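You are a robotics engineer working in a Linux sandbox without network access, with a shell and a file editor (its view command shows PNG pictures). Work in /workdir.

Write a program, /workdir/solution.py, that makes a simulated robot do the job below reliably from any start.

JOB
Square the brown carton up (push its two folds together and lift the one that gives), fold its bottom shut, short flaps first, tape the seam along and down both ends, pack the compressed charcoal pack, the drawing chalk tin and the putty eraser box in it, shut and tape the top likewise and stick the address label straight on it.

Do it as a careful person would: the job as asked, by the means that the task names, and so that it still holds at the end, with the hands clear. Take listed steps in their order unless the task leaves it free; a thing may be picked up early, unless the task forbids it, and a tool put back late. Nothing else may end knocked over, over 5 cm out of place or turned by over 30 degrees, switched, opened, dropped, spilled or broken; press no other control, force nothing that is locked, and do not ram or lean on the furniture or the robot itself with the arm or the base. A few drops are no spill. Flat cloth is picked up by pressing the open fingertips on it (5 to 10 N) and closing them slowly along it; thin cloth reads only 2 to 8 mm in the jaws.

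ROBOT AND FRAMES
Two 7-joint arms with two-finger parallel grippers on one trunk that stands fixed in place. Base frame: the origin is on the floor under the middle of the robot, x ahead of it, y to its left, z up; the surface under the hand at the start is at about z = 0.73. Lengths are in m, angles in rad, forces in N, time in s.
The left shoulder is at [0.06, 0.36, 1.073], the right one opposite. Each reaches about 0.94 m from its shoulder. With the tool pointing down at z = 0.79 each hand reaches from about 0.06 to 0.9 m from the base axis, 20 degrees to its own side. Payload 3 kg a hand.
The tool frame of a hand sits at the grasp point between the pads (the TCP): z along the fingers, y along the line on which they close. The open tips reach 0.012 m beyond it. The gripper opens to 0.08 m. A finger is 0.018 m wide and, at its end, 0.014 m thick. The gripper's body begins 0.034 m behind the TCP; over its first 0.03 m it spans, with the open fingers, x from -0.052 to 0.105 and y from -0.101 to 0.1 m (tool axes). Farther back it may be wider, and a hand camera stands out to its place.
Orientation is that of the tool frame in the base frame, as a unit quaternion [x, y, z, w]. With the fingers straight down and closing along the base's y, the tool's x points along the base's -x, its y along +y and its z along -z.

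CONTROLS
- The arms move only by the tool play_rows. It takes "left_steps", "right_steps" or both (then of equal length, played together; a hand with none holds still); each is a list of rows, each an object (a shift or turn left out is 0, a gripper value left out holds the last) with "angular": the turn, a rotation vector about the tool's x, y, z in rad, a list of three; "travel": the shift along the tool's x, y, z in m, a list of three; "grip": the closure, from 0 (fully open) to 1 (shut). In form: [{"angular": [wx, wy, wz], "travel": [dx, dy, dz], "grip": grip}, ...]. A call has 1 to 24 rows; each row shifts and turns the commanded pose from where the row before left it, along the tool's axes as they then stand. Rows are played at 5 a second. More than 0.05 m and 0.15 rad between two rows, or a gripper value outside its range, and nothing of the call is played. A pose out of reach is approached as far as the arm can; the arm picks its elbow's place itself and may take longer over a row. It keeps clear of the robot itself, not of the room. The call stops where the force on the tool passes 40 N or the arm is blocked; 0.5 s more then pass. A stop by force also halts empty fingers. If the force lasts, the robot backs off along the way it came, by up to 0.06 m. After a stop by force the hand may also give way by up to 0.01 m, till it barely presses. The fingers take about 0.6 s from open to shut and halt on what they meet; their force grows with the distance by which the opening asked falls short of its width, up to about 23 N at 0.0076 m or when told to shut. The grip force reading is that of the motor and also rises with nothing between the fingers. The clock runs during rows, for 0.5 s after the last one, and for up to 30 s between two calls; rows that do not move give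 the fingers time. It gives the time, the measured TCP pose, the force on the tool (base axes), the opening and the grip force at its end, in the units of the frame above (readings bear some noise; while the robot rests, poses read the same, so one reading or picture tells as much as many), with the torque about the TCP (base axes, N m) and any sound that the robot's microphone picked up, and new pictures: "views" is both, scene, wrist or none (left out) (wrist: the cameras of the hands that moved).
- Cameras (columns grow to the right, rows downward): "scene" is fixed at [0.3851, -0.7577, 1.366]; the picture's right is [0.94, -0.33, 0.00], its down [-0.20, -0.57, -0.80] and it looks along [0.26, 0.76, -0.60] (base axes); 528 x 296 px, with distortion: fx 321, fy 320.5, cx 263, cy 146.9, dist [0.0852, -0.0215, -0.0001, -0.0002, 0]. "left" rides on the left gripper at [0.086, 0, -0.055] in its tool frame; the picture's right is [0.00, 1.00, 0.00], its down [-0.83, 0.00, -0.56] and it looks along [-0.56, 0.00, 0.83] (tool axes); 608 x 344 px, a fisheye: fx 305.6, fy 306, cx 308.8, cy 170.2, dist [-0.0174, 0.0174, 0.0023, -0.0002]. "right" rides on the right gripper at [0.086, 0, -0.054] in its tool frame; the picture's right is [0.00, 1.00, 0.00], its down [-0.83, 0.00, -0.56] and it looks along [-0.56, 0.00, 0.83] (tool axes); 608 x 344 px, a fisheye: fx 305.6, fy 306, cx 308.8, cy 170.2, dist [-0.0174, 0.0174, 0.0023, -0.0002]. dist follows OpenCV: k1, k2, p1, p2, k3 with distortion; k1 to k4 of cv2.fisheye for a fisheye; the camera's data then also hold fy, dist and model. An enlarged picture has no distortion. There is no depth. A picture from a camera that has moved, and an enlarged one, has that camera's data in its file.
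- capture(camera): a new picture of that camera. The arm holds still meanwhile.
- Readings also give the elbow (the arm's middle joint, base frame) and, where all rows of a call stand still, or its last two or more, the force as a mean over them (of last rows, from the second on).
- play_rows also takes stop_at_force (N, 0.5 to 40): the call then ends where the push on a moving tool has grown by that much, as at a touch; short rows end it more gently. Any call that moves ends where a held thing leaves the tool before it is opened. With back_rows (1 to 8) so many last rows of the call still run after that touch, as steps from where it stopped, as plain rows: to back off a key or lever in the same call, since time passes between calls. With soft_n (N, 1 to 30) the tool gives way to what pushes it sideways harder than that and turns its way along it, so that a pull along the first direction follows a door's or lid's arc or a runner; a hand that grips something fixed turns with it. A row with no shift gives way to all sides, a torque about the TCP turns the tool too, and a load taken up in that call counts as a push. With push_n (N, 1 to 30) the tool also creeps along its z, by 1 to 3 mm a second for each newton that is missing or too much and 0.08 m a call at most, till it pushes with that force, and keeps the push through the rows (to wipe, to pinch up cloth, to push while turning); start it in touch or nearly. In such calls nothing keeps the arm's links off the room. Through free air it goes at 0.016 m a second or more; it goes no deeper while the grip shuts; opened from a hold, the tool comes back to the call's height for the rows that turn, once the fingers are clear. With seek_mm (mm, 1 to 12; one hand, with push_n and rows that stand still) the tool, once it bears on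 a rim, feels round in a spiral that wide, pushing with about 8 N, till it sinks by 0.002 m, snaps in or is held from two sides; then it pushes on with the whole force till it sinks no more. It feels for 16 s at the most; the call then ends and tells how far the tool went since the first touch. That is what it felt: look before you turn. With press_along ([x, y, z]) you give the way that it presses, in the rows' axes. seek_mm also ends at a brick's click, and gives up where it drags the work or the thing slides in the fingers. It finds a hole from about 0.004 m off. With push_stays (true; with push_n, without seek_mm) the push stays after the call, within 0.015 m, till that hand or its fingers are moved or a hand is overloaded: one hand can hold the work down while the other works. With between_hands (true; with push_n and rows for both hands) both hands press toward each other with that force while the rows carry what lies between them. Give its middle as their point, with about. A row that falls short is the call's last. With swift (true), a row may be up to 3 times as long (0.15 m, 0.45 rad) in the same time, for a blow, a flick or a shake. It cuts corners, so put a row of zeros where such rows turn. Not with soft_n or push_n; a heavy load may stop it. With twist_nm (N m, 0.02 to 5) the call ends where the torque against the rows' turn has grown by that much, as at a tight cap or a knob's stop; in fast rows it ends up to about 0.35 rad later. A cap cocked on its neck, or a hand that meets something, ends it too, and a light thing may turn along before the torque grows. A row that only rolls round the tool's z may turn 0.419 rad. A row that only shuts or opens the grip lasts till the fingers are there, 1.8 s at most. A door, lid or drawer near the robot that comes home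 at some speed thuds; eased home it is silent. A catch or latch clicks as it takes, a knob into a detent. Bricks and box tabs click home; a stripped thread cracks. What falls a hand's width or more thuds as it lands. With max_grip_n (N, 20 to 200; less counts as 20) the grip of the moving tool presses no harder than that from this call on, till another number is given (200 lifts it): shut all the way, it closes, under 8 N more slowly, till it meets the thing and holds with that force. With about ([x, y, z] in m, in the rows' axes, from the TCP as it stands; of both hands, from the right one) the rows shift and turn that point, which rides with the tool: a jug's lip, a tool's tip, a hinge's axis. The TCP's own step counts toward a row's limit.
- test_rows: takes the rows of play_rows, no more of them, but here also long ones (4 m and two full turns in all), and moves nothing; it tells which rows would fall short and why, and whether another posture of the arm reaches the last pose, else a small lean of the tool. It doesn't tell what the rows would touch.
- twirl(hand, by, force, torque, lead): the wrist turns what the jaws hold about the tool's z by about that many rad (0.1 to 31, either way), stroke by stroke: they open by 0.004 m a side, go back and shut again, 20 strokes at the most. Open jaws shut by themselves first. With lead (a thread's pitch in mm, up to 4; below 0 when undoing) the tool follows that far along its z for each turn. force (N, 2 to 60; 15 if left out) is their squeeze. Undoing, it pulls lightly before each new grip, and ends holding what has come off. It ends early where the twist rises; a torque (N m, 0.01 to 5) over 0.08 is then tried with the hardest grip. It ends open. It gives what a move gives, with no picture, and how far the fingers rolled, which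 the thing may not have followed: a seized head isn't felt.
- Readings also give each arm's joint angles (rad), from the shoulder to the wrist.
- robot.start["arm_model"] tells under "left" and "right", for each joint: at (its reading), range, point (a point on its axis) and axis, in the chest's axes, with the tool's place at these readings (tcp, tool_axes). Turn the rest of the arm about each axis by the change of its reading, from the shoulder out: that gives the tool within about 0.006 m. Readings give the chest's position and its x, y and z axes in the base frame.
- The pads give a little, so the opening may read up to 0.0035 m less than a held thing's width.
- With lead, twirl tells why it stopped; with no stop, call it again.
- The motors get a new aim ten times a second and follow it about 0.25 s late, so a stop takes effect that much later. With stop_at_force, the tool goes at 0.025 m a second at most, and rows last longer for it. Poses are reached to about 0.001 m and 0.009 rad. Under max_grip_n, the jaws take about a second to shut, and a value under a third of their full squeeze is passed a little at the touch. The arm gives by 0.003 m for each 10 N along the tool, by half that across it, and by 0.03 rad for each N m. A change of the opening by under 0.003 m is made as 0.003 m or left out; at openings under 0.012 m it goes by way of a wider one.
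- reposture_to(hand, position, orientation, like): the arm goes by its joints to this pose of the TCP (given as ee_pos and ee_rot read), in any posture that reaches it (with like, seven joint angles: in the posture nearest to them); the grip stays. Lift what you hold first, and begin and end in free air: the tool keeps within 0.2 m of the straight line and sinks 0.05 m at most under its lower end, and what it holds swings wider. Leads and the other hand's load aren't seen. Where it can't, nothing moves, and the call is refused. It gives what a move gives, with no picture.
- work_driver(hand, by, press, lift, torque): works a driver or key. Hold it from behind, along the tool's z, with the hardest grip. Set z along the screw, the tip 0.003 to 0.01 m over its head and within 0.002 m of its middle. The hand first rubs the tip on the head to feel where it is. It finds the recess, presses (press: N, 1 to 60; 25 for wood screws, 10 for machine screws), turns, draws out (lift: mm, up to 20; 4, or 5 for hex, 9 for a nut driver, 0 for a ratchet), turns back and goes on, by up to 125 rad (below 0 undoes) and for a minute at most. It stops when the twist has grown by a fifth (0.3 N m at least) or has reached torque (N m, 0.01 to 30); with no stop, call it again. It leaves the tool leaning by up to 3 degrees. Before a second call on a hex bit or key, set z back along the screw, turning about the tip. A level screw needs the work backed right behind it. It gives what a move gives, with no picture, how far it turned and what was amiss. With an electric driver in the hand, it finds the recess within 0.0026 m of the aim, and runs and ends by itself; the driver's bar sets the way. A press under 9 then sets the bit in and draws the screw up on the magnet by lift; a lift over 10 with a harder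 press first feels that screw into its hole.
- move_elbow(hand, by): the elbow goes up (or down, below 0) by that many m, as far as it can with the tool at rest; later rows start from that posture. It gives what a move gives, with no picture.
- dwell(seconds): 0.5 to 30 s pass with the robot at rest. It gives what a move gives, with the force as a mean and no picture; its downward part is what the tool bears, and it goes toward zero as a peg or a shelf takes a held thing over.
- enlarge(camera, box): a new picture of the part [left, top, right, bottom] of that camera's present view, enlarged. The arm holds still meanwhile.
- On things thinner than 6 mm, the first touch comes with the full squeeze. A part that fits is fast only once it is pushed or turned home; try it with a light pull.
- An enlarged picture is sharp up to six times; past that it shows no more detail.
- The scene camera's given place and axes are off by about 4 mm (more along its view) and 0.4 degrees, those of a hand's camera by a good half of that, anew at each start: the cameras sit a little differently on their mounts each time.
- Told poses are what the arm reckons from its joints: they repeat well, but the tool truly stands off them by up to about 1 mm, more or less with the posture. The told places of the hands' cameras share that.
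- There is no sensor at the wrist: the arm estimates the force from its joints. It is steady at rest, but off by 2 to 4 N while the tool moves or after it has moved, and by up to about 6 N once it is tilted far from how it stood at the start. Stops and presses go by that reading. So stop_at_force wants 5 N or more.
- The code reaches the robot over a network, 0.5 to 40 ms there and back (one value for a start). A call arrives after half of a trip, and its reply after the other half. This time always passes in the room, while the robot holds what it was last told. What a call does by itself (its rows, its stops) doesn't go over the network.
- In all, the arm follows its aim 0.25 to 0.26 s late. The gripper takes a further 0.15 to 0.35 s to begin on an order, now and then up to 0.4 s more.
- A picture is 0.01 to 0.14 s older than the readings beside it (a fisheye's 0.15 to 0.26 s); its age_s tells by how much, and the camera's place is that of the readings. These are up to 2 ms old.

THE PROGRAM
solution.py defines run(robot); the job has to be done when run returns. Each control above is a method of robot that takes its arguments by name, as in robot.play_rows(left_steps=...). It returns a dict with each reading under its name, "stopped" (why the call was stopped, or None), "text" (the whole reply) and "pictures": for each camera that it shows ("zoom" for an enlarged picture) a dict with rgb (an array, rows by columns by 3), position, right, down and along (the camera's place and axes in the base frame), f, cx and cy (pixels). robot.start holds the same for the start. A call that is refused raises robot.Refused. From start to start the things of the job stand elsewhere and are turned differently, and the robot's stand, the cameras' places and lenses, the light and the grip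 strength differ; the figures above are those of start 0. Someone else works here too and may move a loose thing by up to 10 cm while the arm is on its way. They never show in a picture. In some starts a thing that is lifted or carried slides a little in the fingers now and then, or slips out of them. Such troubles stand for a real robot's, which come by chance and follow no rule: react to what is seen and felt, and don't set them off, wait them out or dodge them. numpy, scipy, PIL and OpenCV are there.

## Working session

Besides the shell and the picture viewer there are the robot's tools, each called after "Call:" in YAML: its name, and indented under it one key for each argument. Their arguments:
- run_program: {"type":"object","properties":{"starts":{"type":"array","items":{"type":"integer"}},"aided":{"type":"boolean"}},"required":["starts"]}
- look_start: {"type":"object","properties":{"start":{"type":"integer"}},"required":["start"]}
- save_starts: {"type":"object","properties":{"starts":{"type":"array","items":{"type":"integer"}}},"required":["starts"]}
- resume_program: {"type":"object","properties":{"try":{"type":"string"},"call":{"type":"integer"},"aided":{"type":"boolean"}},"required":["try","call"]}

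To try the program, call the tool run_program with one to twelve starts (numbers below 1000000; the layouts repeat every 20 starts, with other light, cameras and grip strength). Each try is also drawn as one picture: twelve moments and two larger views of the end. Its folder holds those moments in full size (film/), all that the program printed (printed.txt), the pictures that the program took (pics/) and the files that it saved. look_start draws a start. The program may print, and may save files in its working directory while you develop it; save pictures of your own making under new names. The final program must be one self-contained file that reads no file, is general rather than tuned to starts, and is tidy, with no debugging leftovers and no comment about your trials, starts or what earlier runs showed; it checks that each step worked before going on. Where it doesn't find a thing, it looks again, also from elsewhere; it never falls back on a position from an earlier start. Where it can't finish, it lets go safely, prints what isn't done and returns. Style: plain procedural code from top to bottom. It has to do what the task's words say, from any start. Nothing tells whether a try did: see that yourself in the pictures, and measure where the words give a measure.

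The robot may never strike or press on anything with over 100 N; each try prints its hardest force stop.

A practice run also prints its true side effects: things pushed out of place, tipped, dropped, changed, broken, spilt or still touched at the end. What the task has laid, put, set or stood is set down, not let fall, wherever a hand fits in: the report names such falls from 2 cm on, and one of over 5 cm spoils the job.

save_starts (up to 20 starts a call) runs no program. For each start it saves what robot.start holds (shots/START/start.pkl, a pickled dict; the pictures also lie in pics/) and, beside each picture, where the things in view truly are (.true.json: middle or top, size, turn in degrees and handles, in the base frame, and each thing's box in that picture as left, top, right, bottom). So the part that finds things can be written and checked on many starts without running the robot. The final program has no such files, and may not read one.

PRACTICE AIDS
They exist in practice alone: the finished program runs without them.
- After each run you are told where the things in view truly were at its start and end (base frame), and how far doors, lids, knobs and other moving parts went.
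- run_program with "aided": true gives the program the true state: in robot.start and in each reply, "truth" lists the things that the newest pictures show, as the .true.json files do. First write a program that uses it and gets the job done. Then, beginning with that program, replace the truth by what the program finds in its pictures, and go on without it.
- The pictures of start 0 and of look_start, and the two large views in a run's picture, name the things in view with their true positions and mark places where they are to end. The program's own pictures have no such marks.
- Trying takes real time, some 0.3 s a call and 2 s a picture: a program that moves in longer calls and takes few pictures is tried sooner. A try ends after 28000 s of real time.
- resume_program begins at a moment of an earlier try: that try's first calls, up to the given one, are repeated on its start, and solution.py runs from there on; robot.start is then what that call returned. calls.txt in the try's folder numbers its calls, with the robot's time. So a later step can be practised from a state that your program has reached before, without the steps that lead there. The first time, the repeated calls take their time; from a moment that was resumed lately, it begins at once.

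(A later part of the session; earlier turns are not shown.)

```bash
cd /workdir && cat src/a_head.py src/b_shapes.py src/c_robot.py
```

```text
"""Makes up a carton, packs it, tapes it and labels it with two arms.

Poses are 4 x 4 matrices in the base frame. Lengths are in m, angles in degrees, forces in N.
A carton's frame lies in the middle of its four walls, x along the seam and z up.
"""
import re

import cv2
import numpy as np
from scipy.optimize import least_squares
from scipy.spatial.transform import Rotation

LEFT, RIGHT = "left", "right"
HANDS = (LEFT, RIGHT)
SIDE = {LEFT: 1, RIGHT: -1}
X, Y, Z = np.eye(3)
TABLE = 0.73
TIP = 0.012                    # the fingertips reach this far beyond the TCP
FINGER_HALF = 0.009
JAWS = 0.08
WRIST = 0.207                  # behind the TCP
ARM = 0.77                     # from the shoulder to the wrist, at the most
CAMERA = np.array([0.086, 0, -0.055])      # in the tool's frame
OVERHEAD = TABLE + 0.31        # a hand this high clears the carton on its open flaps

CARD = 0.0035
HALF_LENGTH, HALF_WIDTH = 0.11, 0.08       # inside
LONG_HINGE, SHORT_HINGE = 0.0455, 0.042    # above the middle of the walls
LONG_FLAP, SHORT_FLAP = 0.0815, 0.08
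ON_FLAPS = LONG_HINGE + LONG_FLAP          # height of the middle while it stands on open flaps
ON_BOTTOM = LONG_HINGE + CARD / 2
LID = LONG_HINGE + CARD
FLAT_HALF = HALF_LENGTH + HALF_WIDTH
FOLD_GAP = 0.05                # the jaws' opening while they square the carton up
ASKEW = -40                    # the carton's turn at which each hand reaches one short flap

ROLL_RADIUS, ROLL_HALF = 0.055, 0.023      # the tape gun's frame is in the middle of its roll, z toward the hub
ROLL_HEIGHT = 0.027            # while the gun lies on its side
HUB_RADIUS, ROLLER_RADIUS = 0.037, 0.012
ROLLER = np.array([0.105, -0.0602, 0.005])
HANDLE = np.array([-0.072, -0.0257, 0.001])       # where it is held: near the roll, or the gun droops
HANDLE_BOX = ((-0.188, -0.0362, -0.012), (-0.06, -0.0162, 0.013))
GUN_RESTS = ((0, 0), (180, 0), (-90, -20), (-90, 10), (-90, 45), (-90, 180))     # tilt and pitch
BOTTOM_TAPE_END, TOP_TAPE_END = 0.054, 0.049       # how far the roller goes down each end

BOARD = TABLE + 0.018
GOODS = {"charcoal pack": ("print", (0.13, 0.05, 0.024)),
         "chalk tin": ("teal", (0.095, 0.046, 0.022)),
         "eraser box": ("yellow", (0.066, 0.044, 0.034))}
LABEL_SIZE = (0.114, 0.076)
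LABEL_TOP = TABLE + 0.075
LABEL_TAB = LABEL_SIZE[0] / 3  # the end that is held and bends up

STATE = {}


class Trouble(Exception):
    """A step did not go as it should."""


class Slip(Trouble):
    """A held thing has moved in the jaws, or left them."""


# ---------------------------------------------------------------- geometry

def shift(x=0.0, y=0.0, z=0.0):
    pose = np.eye(4)
    pose[:3, 3] = x, y, z
    return pose


def turn(axis, degrees):
    pose = np.eye(4)
    pose[:3, :3] = Rotation.from_rotvec(np.radians(degrees) * axis).as_matrix()
    return pose


def placed(x, y, z, yaw):
    return shift(x, y, z) @ turn(Z, yaw)


def raised(pose, height):
    return shift(z=height) @ pose


def apply(pose, points):
    return np.asarray(points, float) @ pose[:3, :3].T + pose[:3, 3]


def yaw_of(pose):
    return np.degrees(np.arctan2(pose[1, 0], pose[0, 0]))


def wrap(degrees, period=360):
    return (degrees + period / 2) % period - period / 2


def sin(degrees):
    return np.sin(np.radians(degrees))


def cos(degrees):
    return np.cos(np.radians(degrees))


def rotation_between(a, b):
    return Rotation.from_matrix(a[:3, :3].T @ b[:3, :3]).as_rotvec()


def apart(a, b):
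    """Distance and angle between two poses."""
    return np.linalg.norm(a[:3, 3] - b[:3, 3]), np.degrees(np.linalg.norm(rotation_between(a, b)))


def blend(a, b, share):
    pose = a @ turn(rotation_between(a, b), np.degrees(share))
    pose[:3, 3] = a[:3, 3] + share * (b[:3, 3] - a[:3, 3])
    return pose


DOWN = turn(Y, 180)            # fingers down, the hand's camera toward -x
GUN_GRIP = shift(*HANDLE) @ DOWN
SHOULDER = {hand: np.array([0.06, SIDE[hand] * 0.36, 1.073]) for hand in HANDS}
REST = {LEFT: shift(0.48, 0.16, 1.1) @ DOWN, RIGHT: shift(0.48, -0.58, 1.1) @ DOWN}


def fingertip(point, attitude, along_x=0.0, along_y=0.0):
    """The tool pose that puts a spot of the fingertips' plane at a point."""
    return shift(*point) @ attitude @ DOWN @ shift(-along_x, -along_y, -TIP)


def overreach(hand, pose):
    """How much nearer to the shoulder a pose has to come to be within reach, as a level vector."""
    out = apply(pose, (0, 0, -WRIST)) - SHOULDER[hand]
    level = np.hypot(*out[:2])
    return max(0, level - np.sqrt(ARM ** 2 - out[2] ** 2)) / level * out * (1, 1, 0)


def within_reach(hand, pose):
    return shift(*-overreach(hand, pose)) @ pose


def lean_to_reach(x, y):
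    """How far the right hand has to lean to get to a spot near the table."""
    return np.degrees(np.arcsin(min(0.75, np.linalg.norm(overreach(RIGHT, shift(x + 0.02, y, TABLE) @ DOWN)) / WRIST)))


def lookout(point, heading, distance, dip):
    """The tool pose whose camera has a point in the part of its picture that the fingers leave free."""
    eye = placed(*point, heading) @ shift(-distance * cos(dip), 0, distance * sin(dip))
    return eye @ turn(Y, dip - 64) @ DOWN @ shift(*-CAMERA)


# ---------------------------------------------------------------- where the hands go on the carton

def near_fold_stop(corner, squeeze=0.0):
    """Both fingers against the flat carton's near fold, giving room as the wall over it rises."""
    room = max(0, 0.042 + (CARD - 0.058 * cos(corner)) / sin(corner))
    lean = np.interp(corner, (20, 40), (7, 0))
    return fingertip((squeeze - room, 0, 0.0012 + 2 * FINGER_HALF * sin(lean)), turn(Y, -lean), -FINGER_HALF)


def far_fold_lift(corner, squeeze=0.0, press=0.0, lean=25):
    """The far fold in the nook of one leaning finger; measured from the near fold, like near_fold_stop."""
    point = (2 * HALF_LENGTH + 2 * HALF_WIDTH * cos(corner) + 0.001 * sin(corner) - squeeze, 0,
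             CARD + 2 * HALF_WIDTH * sin(corner) - 0.001 - press)
    return fingertip(point, turn(Y, np.interp(corner, (50, 90), (lean, 3))) @ turn(Z, 90), 0, -FOLD_GAP / 2)


def fold_hold(hand, corner, squeeze=0.0, **lift):
    return near_fold_stop(corner, squeeze) if hand == LEFT else far_fold_lift(corner, squeeze, **lift)


def flap_pinch(side, outward):
    """Jaws on the edge of a long flap that leans outward by that angle."""
    hinge = shift(0, side * HALF_WIDTH, LONG_HINGE) @ turn(X, -side * outward)
    return hinge @ shift(0, side * CARD / 2, LONG_FLAP - 0.016) @ DOWN


def short_flap_push(hand, angle):
    """One finger of the open hand on the outside of a short flap that is folded in by that angle."""
    end = -SIDE[hand]
    hinge = shift(end * HALF_LENGTH, 0, SHORT_HINGE) @ turn(Y, -end * angle)
    point = apply(hinge, (end * 0.0115, 0, 0.05))
    return shift(*point) @ turn(Y, end * 25) @ turn(Z, 90) @ DOWN @ shift(0, -end * 0.047, -0.005)


def short_flap_pinch(hand):
    """Jaws astride an end of the carton, to squeeze its short flap toward the inside of the wall."""
    end = -SIDE[hand]
    return fingertip((end * (HALF_LENGTH + CARD), 0, 0), turn(Y, end * 25) @ turn(Z, 90), 0, -end * 0.0135)


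def long_flap_push(hand, angle, reach):
    """Both fingers on the outside of a long flap that is folded in by that angle."""
    point = apply(shift(-HALF_WIDTH, 0, LONG_HINGE) @ turn(Y, angle), (-0.0145, 0, reach))
    return turn(Z, -90 * SIDE[hand]) @ shift(*point) @ turn(Y, -35) @ DOWN @ shift(z=-0.003)


def long_flap_spread(hand, outward, reach=0.06):
    """Both fingers on the inside of a long flap that leans outward by that angle."""
    point = apply(shift(-HALF_WIDTH, 0, LONG_HINGE) @ turn(Y, -outward), (0, 0, reach))
    return turn(Z, -90 * SIDE[hand]) @ fingertip(point, turn(Y, -20), FINGER_HALF)


def seam_hold(height, along=-0.06):
    """A finger on each long flap, beside the seam."""
    return fingertip((along, 0, LID + height), turn(Y, -25), FINGER_HALF)


def side_hold(height):
    """Both fingers on the left long flap, out of the tape gun's way."""
    return turn(Z, -90) @ fingertip((-0.062, 0, LID + height), turn(Y, -35), FINGER_HALF)


def wall_press(hand, gap, roll, lean):
    """Fingertips end on against a long wall. At roll 0 the cameras hang down; lean lifts the wrists."""
    point = (-HALF_WIDTH - CARD - gap - FINGER_HALF * abs(sin(lean)), 0, 0)
    return turn(Y, roll) @ turn(Z, -90 * SIDE[hand]) @ fingertip(point, turn(Y, lean - 90))


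def roller_at(along, height, lean):
    """The tape gun's frame with its roller over the seam and its handle leaning toward the robot."""
    upright = np.eye(4)
    upright[:3, :3] = np.column_stack([-Z, X, -Y])
    return shift(along, 0, LID + height) @ turn(Y, -lean) @ upright @ shift(*-ROLLER)


def label_hold(crease, pitch):
    """Jaws on the label's tab, pitched down along the label; crease is the frame where the tab ends."""
    return crease @ turn(Y, pitch - 90) @ turn(Z, -90) @ DOWN @ shift(z=-0.02 - TIP)


def label_pin(height):
    """One finger of the open right hand on the label's far end, leaning away from the left hand."""
    return turn(Z, -90) @ fingertip((0.015, LABEL_TAB, height), turn(Y, 45), -FINGER_HALF, -0.047)


# ---------------------------------------------------------------- shapes, as arrays of four-cornered faces

BLOCK_FACES = np.array([[[int(bit) for bit in f"{corner:03b}"] for corner in face] for face in
                        ((0, 1, 3, 2), (4, 5, 7, 6), (0, 1, 5, 4), (2, 3, 7, 6), (0, 2, 6, 4), (1, 3, 7, 5))])


def block(pose, low, high):
    return apply(pose, np.where(BLOCK_FACES, high, low))


def carton_shape(corner=90, upper=(0, 0, 0, 0), lower=0):
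    """corner is the angle between the walls; upper, how far the left, right, far and near flaps are folded in."""
    x, y = HALF_WIDTH * cos(corner), HALF_WIDTH * sin(corner)
    walls = ((placed(x, y, 0, 0), HALF_LENGTH, LONG_HINGE, LONG_FLAP),
             (placed(-x, -y, 0, 180), HALF_LENGTH, LONG_HINGE, LONG_FLAP),
             (placed(HALF_LENGTH, 0, 0, corner - 180), HALF_WIDTH, SHORT_HINGE, SHORT_FLAP),
             (placed(-HALF_LENGTH, 0, 0, corner), HALF_WIDTH, SHORT_HINGE, SHORT_FLAP))
    faces = []
    for (wall, half, hinge, flap), fold in zip(walls, upper):
        faces.append(block(wall, (-half, 0, -hinge), (half, CARD, hinge)))
        for end, angle in ((wall, fold), (wall @ turn(Y, 180), lower)):
            faces.append(block(end @ shift(z=hinge) @ turn(X, angle), (0.002 - half, 0, 0), (half - 0.002, CARD, flap)))
    return np.concatenate(faces)


def lying_frame(x, y, yaw, corner):
    """The carton's frame when it lies on the long wall whose middle is at x, y."""
    return placed(x, y, TABLE + CARD, yaw) @ turn(X, 90) @ shift(HALF_WIDTH * cos(corner), HALF_WIDTH * sin(corner))


def lying_shape(x, y, yaw, corner):
    return apply(lying_frame(x, y, yaw, corner), carton_shape(corner))


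def flat_shape(x, y, yaw, corner=2):
    """The flat carton, with the middle between its two folds at x, y."""
    return lying_shape(x - HALF_WIDTH * cos(yaw), y - HALF_WIDTH * sin(yaw), yaw, corner)


def standing_shape(x, y, yaw, corner, *upper):
    return apply(placed(x, y, TABLE + ON_FLAPS, yaw), carton_shape(corner, upper))


def upright_shape(x, y, yaw, corner, *upper):
    return apply(placed(x, y, TABLE + ON_BOTTOM, yaw), carton_shape(corner, upper, 90))


def drum(middle, radius, half, sides):
    rim = np.array([(radius * cos(angle), radius * sin(angle), 0) for angle in np.linspace(0, 360, sides + 1)])
    mantle = [(a - half * Z, b - half * Z, b + half * Z, a + half * Z) for a, b in zip(rim, rim[1:])]
    ends = [np.vstack([0 * Z, rim[i:i + 3]]) + end * half * Z for i in range(0, sides, 2) for end in (-1, 1)]
    return np.concatenate([mantle, ends]) + middle


def gun_frame(x, y, yaw, tilt=0, pitch=0):
    """tilt turns the tape gun off its side, and pitch turns it about the axis of its roll."""
    height = ROLL_RADIUS * abs(sin(tilt)) + ROLL_HEIGHT * abs(cos(tilt))
    return placed(x, y, TABLE + height, yaw) @ turn(X, tilt) @ turn(Z, pitch)


GUN_RED = np.concatenate([block(shift(), *HANDLE_BOX), drum(ROLL_HALF * Z, HUB_RADIUS, 0.001, 18)])
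GUN_PLATE = np.array([(x, y, -ROLL_HEIGHT) for x, y in ((-0.075, 0.013), (0.026, 0.015), (0.06, -0.053), (-0.075, -0.044),
                                                       (0.109, -0.058), (0.103, -0.063))])[[[0, 1, 2, 3], [1, 4, 5, 2]]]
GUN_WHOLE = np.concatenate([block(shift(), *HANDLE_BOX), drum(0, ROLL_RADIUS, ROLL_HALF, 18), GUN_PLATE,
                            drum(ROLLER * (1, 1, 0), ROLLER_RADIUS, ROLL_HALF, 6),
                            block(placed(0.042, 0.036, 0, -50), (0, 0, -ROLL_HALF), (0.112, 0.0005, ROLL_HALF))])


def gun_shape(x, y, yaw):
    """The handle and the hub of the tape gun, as it lies on its side."""
    return apply(gun_frame(x, y, yaw), GUN_RED)


def fallen_gun_shape(*numbers):
    return apply(gun_frame(*numbers), GUN_WHOLE)


def sheet_shape(length, width, height):
    """The shape of a level rectangle, by its x, y and yaw."""
    corners = [[(x * length / 2, y * width / 2, 0) for x, y in ((-1, -1), (1, -1), (1, 1), (-1, 1))]]
    return lambda x, y, yaw: apply(placed(x, y, height, yaw), corners)


def goods_shape(name, foot):
    """The coloured part of a thing whose underside is at that height, by its x, y and yaw."""
    colour, (length, width, height) = GOODS[name]
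    if colour == "print":
        return sheet_shape(length - 0.006, width - 0.006, foot + height)
    half = np.array([length / 2 - 0.001, width / 2 - 0.001])
    return lambda x, y, yaw: block(placed(x, y, foot, yaw), (*-half, 0), (*half, height - 0.001))


# ---------------------------------------------------------------- moving

def call(control, **arguments):
    reply = getattr(STATE["robot"], control)(**arguments)
    STATE["readings"].update(reply)
    return reply


def reading(hand, name):
    return STATE["readings"][f"{hand}_{name}"]


def force(hand):
    return np.array(reading(hand, "contact_force"))


def tool(hand):
    pose = shift(*reading(hand, "ee_pos"))
    pose[:3, :3] = Rotation.from_quat(reading(hand, "ee_rot")).as_matrix()
    return pose


def aim(hand):
    return STATE["aim"][hand]


def play(paths, speed=0.22, spin=40, gap=None, touch=None):
    """Takes the hands through their poses in step. With touch, tells whether a push of that force ended the move."""
    hands = list(paths)
    track = [[aim(hand) for hand in hands]]
    for goals in zip(*paths.values()):
        legs = list(zip(track[-1], goals))
        seconds = max(np.max(np.divide(apart(*leg), (speed, spin))) for leg in legs)
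        count = max(1, int(np.ceil(5 * seconds - 1e-6)))
        track += [[blend(*leg, (row + 1) / count) for leg in legs] for row in range(count)]

    for first in range(1, len(track), 24):
        arguments = {"stop_at_force": touch} if touch else {}
        for index, hand in enumerate(hands):
            poses = [row[index] for row in track[first - 1:first + 24]]
            arguments[f"{hand}_steps"] = [
                {"travel": (np.linalg.inv(a) @ b)[:3, 3].tolist(), "angular": rotation_between(a, b).tolist(),
                 **({} if gap is None else {"grip": 1 - gap / JAWS})} for a, b in zip(poses, poses[1:])]
            STATE["aim"][hand] = poses[-1]
        reply = call("play_rows", **arguments)
        STATE["heard"] += reply["text"]
        short = "out of reach" in reply["text"] or any(apart(tool(hand), aim(hand))[0] > 0.025 for hand in hands)
        if reply["stopped"] or short:
            STATE["aim"].update({hand: tool(hand) for hand in hands})
        if gap is None:
            check_holds(hands, "left the tool" in reply["text"], reply["stopped"] and not touch)
        if "left the tool" in reply["text"] and reply["stopped"]:      # a flap has yielded to the jaws
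            rest_of_track = track[first - 1 + int(re.search(r"in row (\d+)", reply["stopped"]).group(1)):]
            return play(dict(zip(hands, zip(*rest_of_track))), speed, spin, gap, touch)
        if touch and reply["stopped"]:
            return True
        expect(not reply["stopped"] and not short, reply["stopped"] or "a pose is out of reach")
    return False


def check_holds(hands, told_of_loss, halted):
    """What a hand has lost is to be looked for under it. Halted fingers have to be shut again to tell."""
    for hand in hands:
        name = STATE["held"][hand]
        if name and halted:
            set_jaws(hand, 0)
        if name and (told_of_loss or reading(hand, "opening") < STATE["width"][hand] / 2 - 0.001):
            STATE["held"][hand] = None
            STATE["foot"].pop(name, None)
            STATE[name] = (*tool(hand)[:2, 3], STATE[name][2])
            raise Slip(f"the {name} slipped out of the jaws")


def move(hand, *poses, **options):
    return play({hand: poses}, **options)


def both(pose_of, rows, **options):
    """Moves both hands through pose_of(hand, *row)."""
    return play({hand: [pose_of(hand, *row) for row in rows] for hand in HANDS}, **options)


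def set_jaws(hand, gap):
    move(hand, aim(hand), gap=gap)
    return reading(hand, "opening")


def seize(hand, name, least, most):
    """Shuts the jaws. Tells whether they hold something of the right width."""
    STATE["held"][hand], STATE["width"][hand] = name, 0
    STATE["width"][hand] = set_jaws(hand, 0)
    STATE["held"][hand] = name if least <= STATE["width"][hand] <= most else None
    return bool(STATE["held"][hand])


def release(hand, gap):
    STATE["held"][hand] = None
    set_jaws(hand, gap)


def lean_and_heading(pose):
    """Splits a hand's attitude, so that its wrist can be led round the side on which it turns freely."""
    axis = np.cross(-Z, pose[:3, 2])
    size = np.linalg.norm(axis) + 1e-9
    lean = axis / size * np.degrees(np.arctan2(size, -pose[2, 2]))
    return lean, yaw_of(turn(lean, -1) @ pose @ DOWN)


def posture(hand, pose):
    """Joint angles for a pose, with the upper arm untwisted and the elbow not out to the left."""
    model = STATE["arm model"][hand]
    home = shift(*model["tcp"])
    home[:3, :3] = np.transpose(model["tool_axes"])

    def misses(joints):
        links = [shift(*STATE["readings"]["chest position"])]
        for point, axis, change in zip(np.array(model["point"]), np.array(model["axis"]), np.degrees(joints - model["at"])):
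            links.append(links[-1] @ shift(*point) @ turn(axis, change) @ shift(*-point))
        reached, elbow = links[7] @ home, apply(links[3], model["point"][3])
        return np.r_[(reached - pose)[:3, 3], 0.3 * rotation_between(reached, pose), 0.01 * joints[2], 0.3 * max(0, elbow[1] - 0.35)]

    return least_squares(misses, model["at"], bounds=np.transpose(model["range"])).x


def overhead(hand, pose):
    return within_reach(hand, raised(pose, max(0, OVERHEAD + 0.02 - pose[2, 3])))


def straighten(hand, goal):
    """Keeps the elbow clear of the room: untwists the upper arm, and goes by the joints where the left arm folds up."""
    folds_up = hand == LEFT and np.linalg.norm(apply(goal, (0, 0, -WRIST)) - SHOULDER[hand]) < 0.56
    if not folds_up and abs(reading(hand, "joint angles")[2]) < 0.45:
        return
    if aim(hand)[2, 3] < OVERHEAD:
        move(hand, overhead(hand, aim(hand)))
    pose = overhead(hand, goal) if folds_up else tool(hand)
    try:
        reply = call("reposture_to", hand=hand, position=pose[:3, 3].tolist(), like=posture(hand, pose).tolist(),
                     orientation=Rotation.from_matrix(pose[:3, :3]).as_quat().tolist())
    except STATE["robot"].Refused:
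        return
    STATE["aim"][hand] = tool(hand)
    expect(not reply["stopped"], reply["stopped"])


def travel(goals, height=OVERHEAD, gap=None):
    """Takes each hand up to a height, over to its goal and down to it, and lets it settle there."""
    paths = {}
    for hand, goal in goals.items():
        if height >= OVERHEAD and not STATE["held"][hand]:
            straighten(hand, goal)
        ends = [np.r_[pose[:2, 3], max(pose[2, 3], height), np.r_[lean_and_heading(pose)]] for pose in (aim(hand), goal)]
        paths[hand] = [within_reach(hand, shift(*spot[:3]) @ turn(spot[3:6], 1) @ turn(Z, spot[6]) @ DOWN)
                       for spot in np.linspace(*ends, 4)] + [goal] * 3
    play(paths, gap=gap)
    STATE["aim"].update({hand: tool(hand) for hand in goals})


def rest(*hands):
    goals = {hand: REST[hand] for hand in hands if apart(aim(hand), REST[hand])[0] > 0.01}
    if goals:
        travel(goals)


def expect(condition, complaint, kind=Trouble):
    if not condition:
        raise kind(complaint)
```

```bash
cd /workdir && cat src/d_vision.py
```

```text
# ---------------------------------------------------------------- seeing

SURE, LIKELY = 0.8, 0.55       # shares of an outline that match


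def ramp(values, zero, one):
    return np.clip((values - zero) / (one - zero), 0, 1)


def disc(size):
    return cv2.getStructuringElement(cv2.MORPH_ELLIPSE, (size, size))


def project(view, points):
    """Fisheye pixels of points in the base frame."""
    x, y, z = np.moveaxis(apply(np.linalg.inv(view["camera"]), points), -1, 0)
    radius = np.hypot(x, y) + 1e-9
    angle = np.arctan2(radius, z)
    scale = angle * np.polyval([*view["dist"][3::-1], 1], angle ** 2) / radius
    return np.stack([view["cx"] + view["f"] * x * scale, view["cy"] + view["fy"] * y * scale], axis=-1)


def table_colour(hand, logs):
    """The table's colour in a picture: at first that of the greenest large part, later that of what looks alike."""
    if hand not in STATE["green"]:
        green = cv2.blur(2 * logs[..., 1] - logs[..., 0] - logs[..., 2], (9, 9))
        STATE["green"][hand] = np.median(logs[np.abs(green - np.percentile(green, 90)) < 0.06], axis=0)
    off = logs - STATE["green"][hand]
    alike = (np.ptp(off, axis=2) < 0.12) & (off[..., 1] > -1)
    if alike.mean() > 0.08:
        STATE["green"][hand] = np.median(logs[alike], axis=0)
    return STATE["green"][hand]


def make_view(hand, picture, tool, opening):
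    """A picture with its camera's pose, its colours balanced on the green table, and the fingers blanked out."""
    view = {key: picture[key] for key in ("f", "fy", "cx", "cy", "dist")}
    told = np.eye(4)
    told[:3] = np.column_stack([picture[key] for key in ("right", "down", "along", "position")])
    told[:3, :3] = Rotation.from_matrix(told[:3, :3]).as_matrix()
    view.update(hand=hand, told=told, camera=told @ STATE["mount"][hand])

    logs = np.log(cv2.GaussianBlur(np.asarray(picture["rgb"], np.float32), (0, 0), 0.6) + 3)
    logs = logs - table_colour(hand, logs)
    view.update(red=logs[..., 0] - logs[..., 1] - 0.21, blue=logs[..., 2] - logs[..., 1] - 0.14,
                light=logs.mean(axis=2), hidden=np.zeros(logs.shape[:2], np.uint8))

    for side in (-1, 1):
        finger = [(x, side * (opening / 2 + y), z) for x in (-0.014, 0.014)
                  for y, z in ((-0.002, 0.015), (0.018, 0.015), (-0.002, -0.034), (0.042, -0.034))]
        cv2.fillConvexPoly(view["hidden"], cv2.convexHull(project(view, apply(tool, finger)).astype(np.int32)), 1)
    return view


def colour_map(view, colour):
    """How well each pixel fits a colour, from 0 to 1; not a number where the fingers hide the view."""
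    red, blue, light = view["red"], view["blue"], view["light"]
    yellow = np.minimum(ramp(blue, -0.35, -0.75), ramp(red + 0.3 * blue, 0.06, -0.02))
    if colour == "light":
        fits = light
    elif colour == "tape":     # more orange than card from above, and glossier from the side
        fits = cv2.blur(red - blue + light, (5, 5))
    elif colour == "brown":
        fits = np.minimum(ramp(red, -0.15, 0.13), ramp(blue, -0.1, -0.22)) * (1 - yellow)
    elif colour == "green":
        fits = ramp(np.hypot(red + 0.21, blue + 0.14), 0.18, 0.1)
    elif colour == "red":
        fits = np.minimum(ramp(red, 0.3, 0.8), ramp(red + blue, -0.1, 0.5))
    elif colour == "gun":
        bright = np.fmax(ramp(red - blue, 0.6, 0.9), colour_map(view, "red"))
        steel = ramp(np.hypot(cv2.blur(red, (3, 3)), cv2.blur(blue, (3, 3))), 0.17, 0.12) * ramp(light, 0.45, 0.3)
        fits = np.maximum(bright, cv2.erode(steel, disc(3)) * cv2.dilate(bright, disc(61)))
    elif colour == "yellow":
        fits = yellow * ramp(red, -0.12, 0)
    elif colour == "teal":
        fits = ramp(red, -0.28, -0.5) * ramp(light, -2.1, -1.7)
    elif colour == "print":
        ground = cv2.morphologyEx(light, cv2.MORPH_OPEN, disc(9))
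        tint = cv2.dilate(np.hypot(*(cv2.blur(hue, (5, 5)) for hue in (red, blue))), disc(3))
        fits = ramp(np.exp(light) - np.exp(ground), 0.08, 0.2) * ramp(ground, 0.1, -0.1) * ramp(tint, 0.22, 0.16)
    else:
        fits = ramp(light, 0.15, 0.55) * ramp(np.hypot(red, blue), 0.26, 0.1)
    if colour in ("yellow", "teal", "print", "white", "gun"):
        fits = cv2.morphologyEx(fits, cv2.MORPH_CLOSE, disc({"print": 21, "gun": 15}.get(colour, 9)))
    return np.where(view["hidden"], np.nan, fits).astype(np.float32)


def sample(view, colour, points):
    """The colour's fit at a table of points in the base frame; not a number where they are out of sight."""
    if ("map", colour) not in view:
        view["map", colour] = colour_map(view, colour)
    pixels = project(view, points).astype(np.float32)
    return cv2.remap(view["map", colour], pixels[..., 0], pixels[..., 1], cv2.INTER_LINEAR, borderValue=np.nan)


def on_edges(faces, edge, share):
    starts, ends = faces.reshape(-1, 3), np.roll(faces, -1, axis=1).reshape(-1, 3)
    return starts[edge] + share[:, None] * (ends - starts)[edge]


def outline(faces, view):
    """Spots on a shape's outline in a view: each one's edge, its share along that edge, and the way outward."""
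    eye = view["camera"][:3, 3]
    runs = (np.roll(faces, -1, axis=1) - faces).reshape(-1, 3)
    counts = np.round(np.linalg.norm(runs, axis=1) / 0.008).astype(int)
    edge = np.repeat(np.arange(len(runs)), counts)
    share = np.concatenate([(np.arange(count) + 0.5) / max(count, 1) for count in counts])
    rays = on_edges(faces, edge, share) - eye
    across = np.cross(runs[edge], rays)
    across /= np.linalg.norm(across, axis=1, keepdims=True)
    fences = np.cross(faces - eye, runs.reshape(faces.shape)).reshape(-1, 3)

    def covered(step):
        sides = ((rays + step * across) @ fences.T > 0).reshape(len(rays), -1, 4).sum(axis=2)
        return (sides % 4 == 0).any(axis=1)

    ahead, behind = covered(0.0003) | covered(0.005), covered(-0.0003) | covered(-0.005)
    keep = ahead != behind
    return edge[keep], share[keep], np.where(ahead[:, None], -across, across)[keep]


def edge_targets(faces, view, colour, span):
    """Where the colour ends near each visible spot of the outline, as (edge, share, way outward, point, offset)."""
    edge, share, outward = outline(faces, view)
    points = on_edges(faces, edge, share)
    offsets = np.arange(-span - 0.004, span + 0.00401, 0.00025)
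    profiles = sample(view, colour, points[:, None] + offsets[:, None] * outward[:, None])
    seen = ~np.isnan(profiles[:, np.abs(offsets) < 0.004]).any(axis=1)
    kernel = np.sign(np.arange(16, -17, -1)) * np.hanning(35)[1:-1]
    drops = np.lib.stride_tricks.sliding_window_view(profiles, 33, axis=1) @ kernel / kernel[:16].sum()
    drops = np.nan_to_num(drops) * (1 - 0.3 * np.abs(offsets[16:-16]) / span)
    found = seen & (drops.max(axis=1) > 0.2)
    offset = offsets[16:-16][drops.argmax(axis=1)]
    targets = points + offset[:, None] * outward
    match = (found & (np.abs(offset) < 0.003)).sum() / max(seen.sum(), 0.4 * len(seen), 1)
    return edge[found], share[found], outward[found], targets[found], match


def mount_error(numbers):
    return shift(*numbers[:3]) @ turn(numbers[3:], 1)


def fit(views, colour, shape, guess, spread, mounts=False):
    """Adjusts a shape's numbers till its outline lies on the colour's edges. Gives them, and the share that matches.

    With mounts, six more numbers for each hand tell how its camera sits off the told place.
    """
    count = len(guess)
    guess = np.r_[guess, np.zeros(12 * mounts)]
    spread = np.r_[spread, np.tile(np.repeat((0.001, 0.1), 3), 2 * mounts)]

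    def faces_in_views(steps):
        numbers = guess + steps * spread
        faces = shape(*numbers[:count])
        if not mounts:
            return [faces] * len(views)
        errors = dict(zip(HANDS, numbers[count:].reshape(2, 6)))
        return [apply(view["camera"] @ np.linalg.inv(view["told"] @ mount_error(errors[view["hand"]])), faces)
                for view in views]

    def misses(steps):
        return np.concatenate([steps] + [1000 * np.sum((on_edges(faces, edge, share) - points) * outward, axis=1)
                                         for faces, (edge, share, outward, points, _) in zip(faces_in_views(steps), targets)])

    best = np.zeros(len(guess))
    for span in (0.02, 0.012, 0.006, 0.004):
        targets = [edge_targets(faces, view, colour, span) for faces, view in zip(faces_in_views(best), views)]
        best = least_squares(misses, best, loss="cauchy", f_scale=200 * span, max_nfev=8).x
    match = np.mean([edge_targets(faces, view, colour, 0.006)[-1] for faces, view in zip(faces_in_views(best), views)])
    return guess + best * spread, match


def search(views, colour, shape, guess, reach, yaws, step):
    """The x, y and yaw on a grid round the guess at which the shape best fits the colour."""
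    line = np.arange(-np.ceil(reach / step), np.ceil(reach / step) + 1) * step
    moves = np.array([(x, y, 0) for x in line for y in line if np.hypot(x, y) < reach + step])
    best = (-np.inf, guess)
    for yaw in yaws:
        faces = shape(*guess[:2], guess[2] + yaw, *guess[3:])
        scores = np.zeros(len(moves))
        for view in views:
            edge, share, outward = outline(faces, view)
            pick = np.linspace(0, len(edge) - 1, 60).astype(int)
            points = on_edges(faces, edge[pick], share[pick]) + moves[:, None]
            for side in (-1, 1):
                fits = sample(view, colour, points + side * step * outward[pick])
                scores -= side * np.nan_to_num(fits - 0.5).mean(axis=1)
        if scores.max() > best[0]:
            x, y, _ = moves[scores.argmax()]
            best = (scores.max(), (guess[0] + x, guess[1] + y, guess[2] + yaw, *guess[3:]))
    return best[1]


def pictures(hands):
    return [make_view(hand, call("capture", camera=hand)["pictures"][hand], tool(hand), reading(hand, "opening"))
            for hand in hands]


def look_at(point, hands, heading, distance, dip):
    """Pictures of a point, each hand looking from its own side."""
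    travel({hand: within_reach(hand, lookout(point, -SIDE[hand] * heading, distance, dip)) for hand in hands})
    return pictures(hands)


def spot(views, colour, shape, guess, spread, reach=0.13, yaws=range(-30, 31, 10), step=0.012):
    """Fits a shape at the guess, and searches round it where that is no good."""
    numbers, match = fit(views, colour, shape, guess, spread)
    if match > SURE:
        return numbers, match
    searched = fit(views, colour, shape, search(views, colour, shape, guess, reach, yaws, step), spread)
    return searched if searched[1] > match else (numbers, match)


def find_carton(height, *forms):
    """Looks at the carton with both hands' cameras, from further sides if need be.

    A form is a shape, a guess at its angles and their spread. Gives the shape that fits best, and its numbers.
    """
    for heading, distance, reach, swing in ((45, 0.45, 0.13, 30), (65, 0.5, 0.2, 90), (55, 0.42, 0.3, 90)):
        STATE["views"] = look_at((*STATE["carton"][:2], TABLE + height), HANDS, heading, distance, 46)
        fits = [spot(STATE["views"], "brown", shape, (*STATE["carton"], *angles), (0.03, 0.03, 10, *spread),
                     reach, range(-swing, swing + 1, 10)) for shape, angles, spread in forms]
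        best = np.argmax([match for _, match in fits])
        numbers, match = fits[best]
        if match > LIKELY:
            STATE["carton"] = numbers[:3]
            return forms[best][0], numbers
    raise Trouble("the carton is not seen as it should be")


def find_small(hand, name, colour, shape, reach=0.13):
    """Looks for a thing with one hand's camera, from further sides if need be."""
    x, y, _ = STATE[name]
    for heading, distance, wider in ((0, 0.36, 0), (50, 0.4, 0.05), (-40, 0.5, 0.2)):
        views = look_at((x, y, TABLE + 0.03), [hand], heading, distance, 64)
        numbers, match = spot(views, colour, shape, STATE[name], (0.03, 0.03, 20), reach + wider, range(-180, 180, 15), 0.01)
        if match > LIKELY:
            STATE[name] = numbers
            return views
    raise Trouble(f"the {name} is not to be seen")


def fit_fallen_gun(views, rest, reach):
    """A pose of the tape gun near one of its rests, and how well it matches; not at all if its handle is not red."""
    numbers, match = spot(views, "gun", fallen_gun_shape, (*STATE["tape gun"], *rest), (0.03, 0.03, 20, 3, 15),
                          reach, range(-180, 180, 15))
    handle = apply(gun_frame(*numbers), [[HANDLE - back * X for back in np.arange(0.015, 0.105, 0.005)]])
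    return numbers, match * (np.mean(np.fmax.reduce([sample(view, "red", handle) for view in views]) > 0.5) > 0.6)


def find_gun():
    """The tape gun's x, y, yaw, tilt and pitch, however it has come to rest."""
    views = []
    for heading, distance, reach in ((20, 0.4, 0.15), (70, 0.42, 0.25), (0, 0.5, 0.3), (50, 0.55, 0.4)):
        views = views[-1:] + look_at((*STATE["tape gun"][:2], TABLE + 0.03), [RIGHT], heading, distance, 60)
        numbers, match = spot(views[-1:], "red", gun_shape, STATE["tape gun"], (0.03, 0.03, 20), reach, range(-180, 180, 15))
        if match > SURE:
            STATE["tape gun"] = numbers
            return (*numbers, 0, 0)
        if len(views) > 1:
            (x, y, yaw, tilt, pitch), match = max((fit_fallen_gun(views, rest, reach) for rest in GUN_RESTS), key=lambda found: found[1])
            if match > 0.2:
                STATE["tape gun"] = (x, y, wrap(yaw + pitch * round(cos(tilt))))
            if match > 0.4:
                return (*STATE["tape gun"], tilt, pitch * abs(round(sin(tilt))))
    raise Trouble("the tape gun is not to be seen")


def hover_over(hand, name, colour, shape, hover_of, gap):
    """Brings a hand close to a thing, till a look from there shows the thing where the hand expects it."""
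    for _ in range(4):
        travel({hand: hover_of(*STATE[name])}, TABLE + 0.2, gap)
        STATE["views"] = pictures([hand])
        numbers, match = spot(STATE["views"], colour, shape, STATE[name], (0.03, 0.03, 20), step=0.008)
        if match <= LIKELY:
            find_small(hand, name, colour, shape)
            continue
        distance, angle = apart(hover_of(*numbers), hover_of(*STATE[name]))
        STATE[name] = numbers
        if distance < 0.012 and angle < 6:
            return numbers
    raise Trouble(f"the {name} is not seen clearly enough")
```

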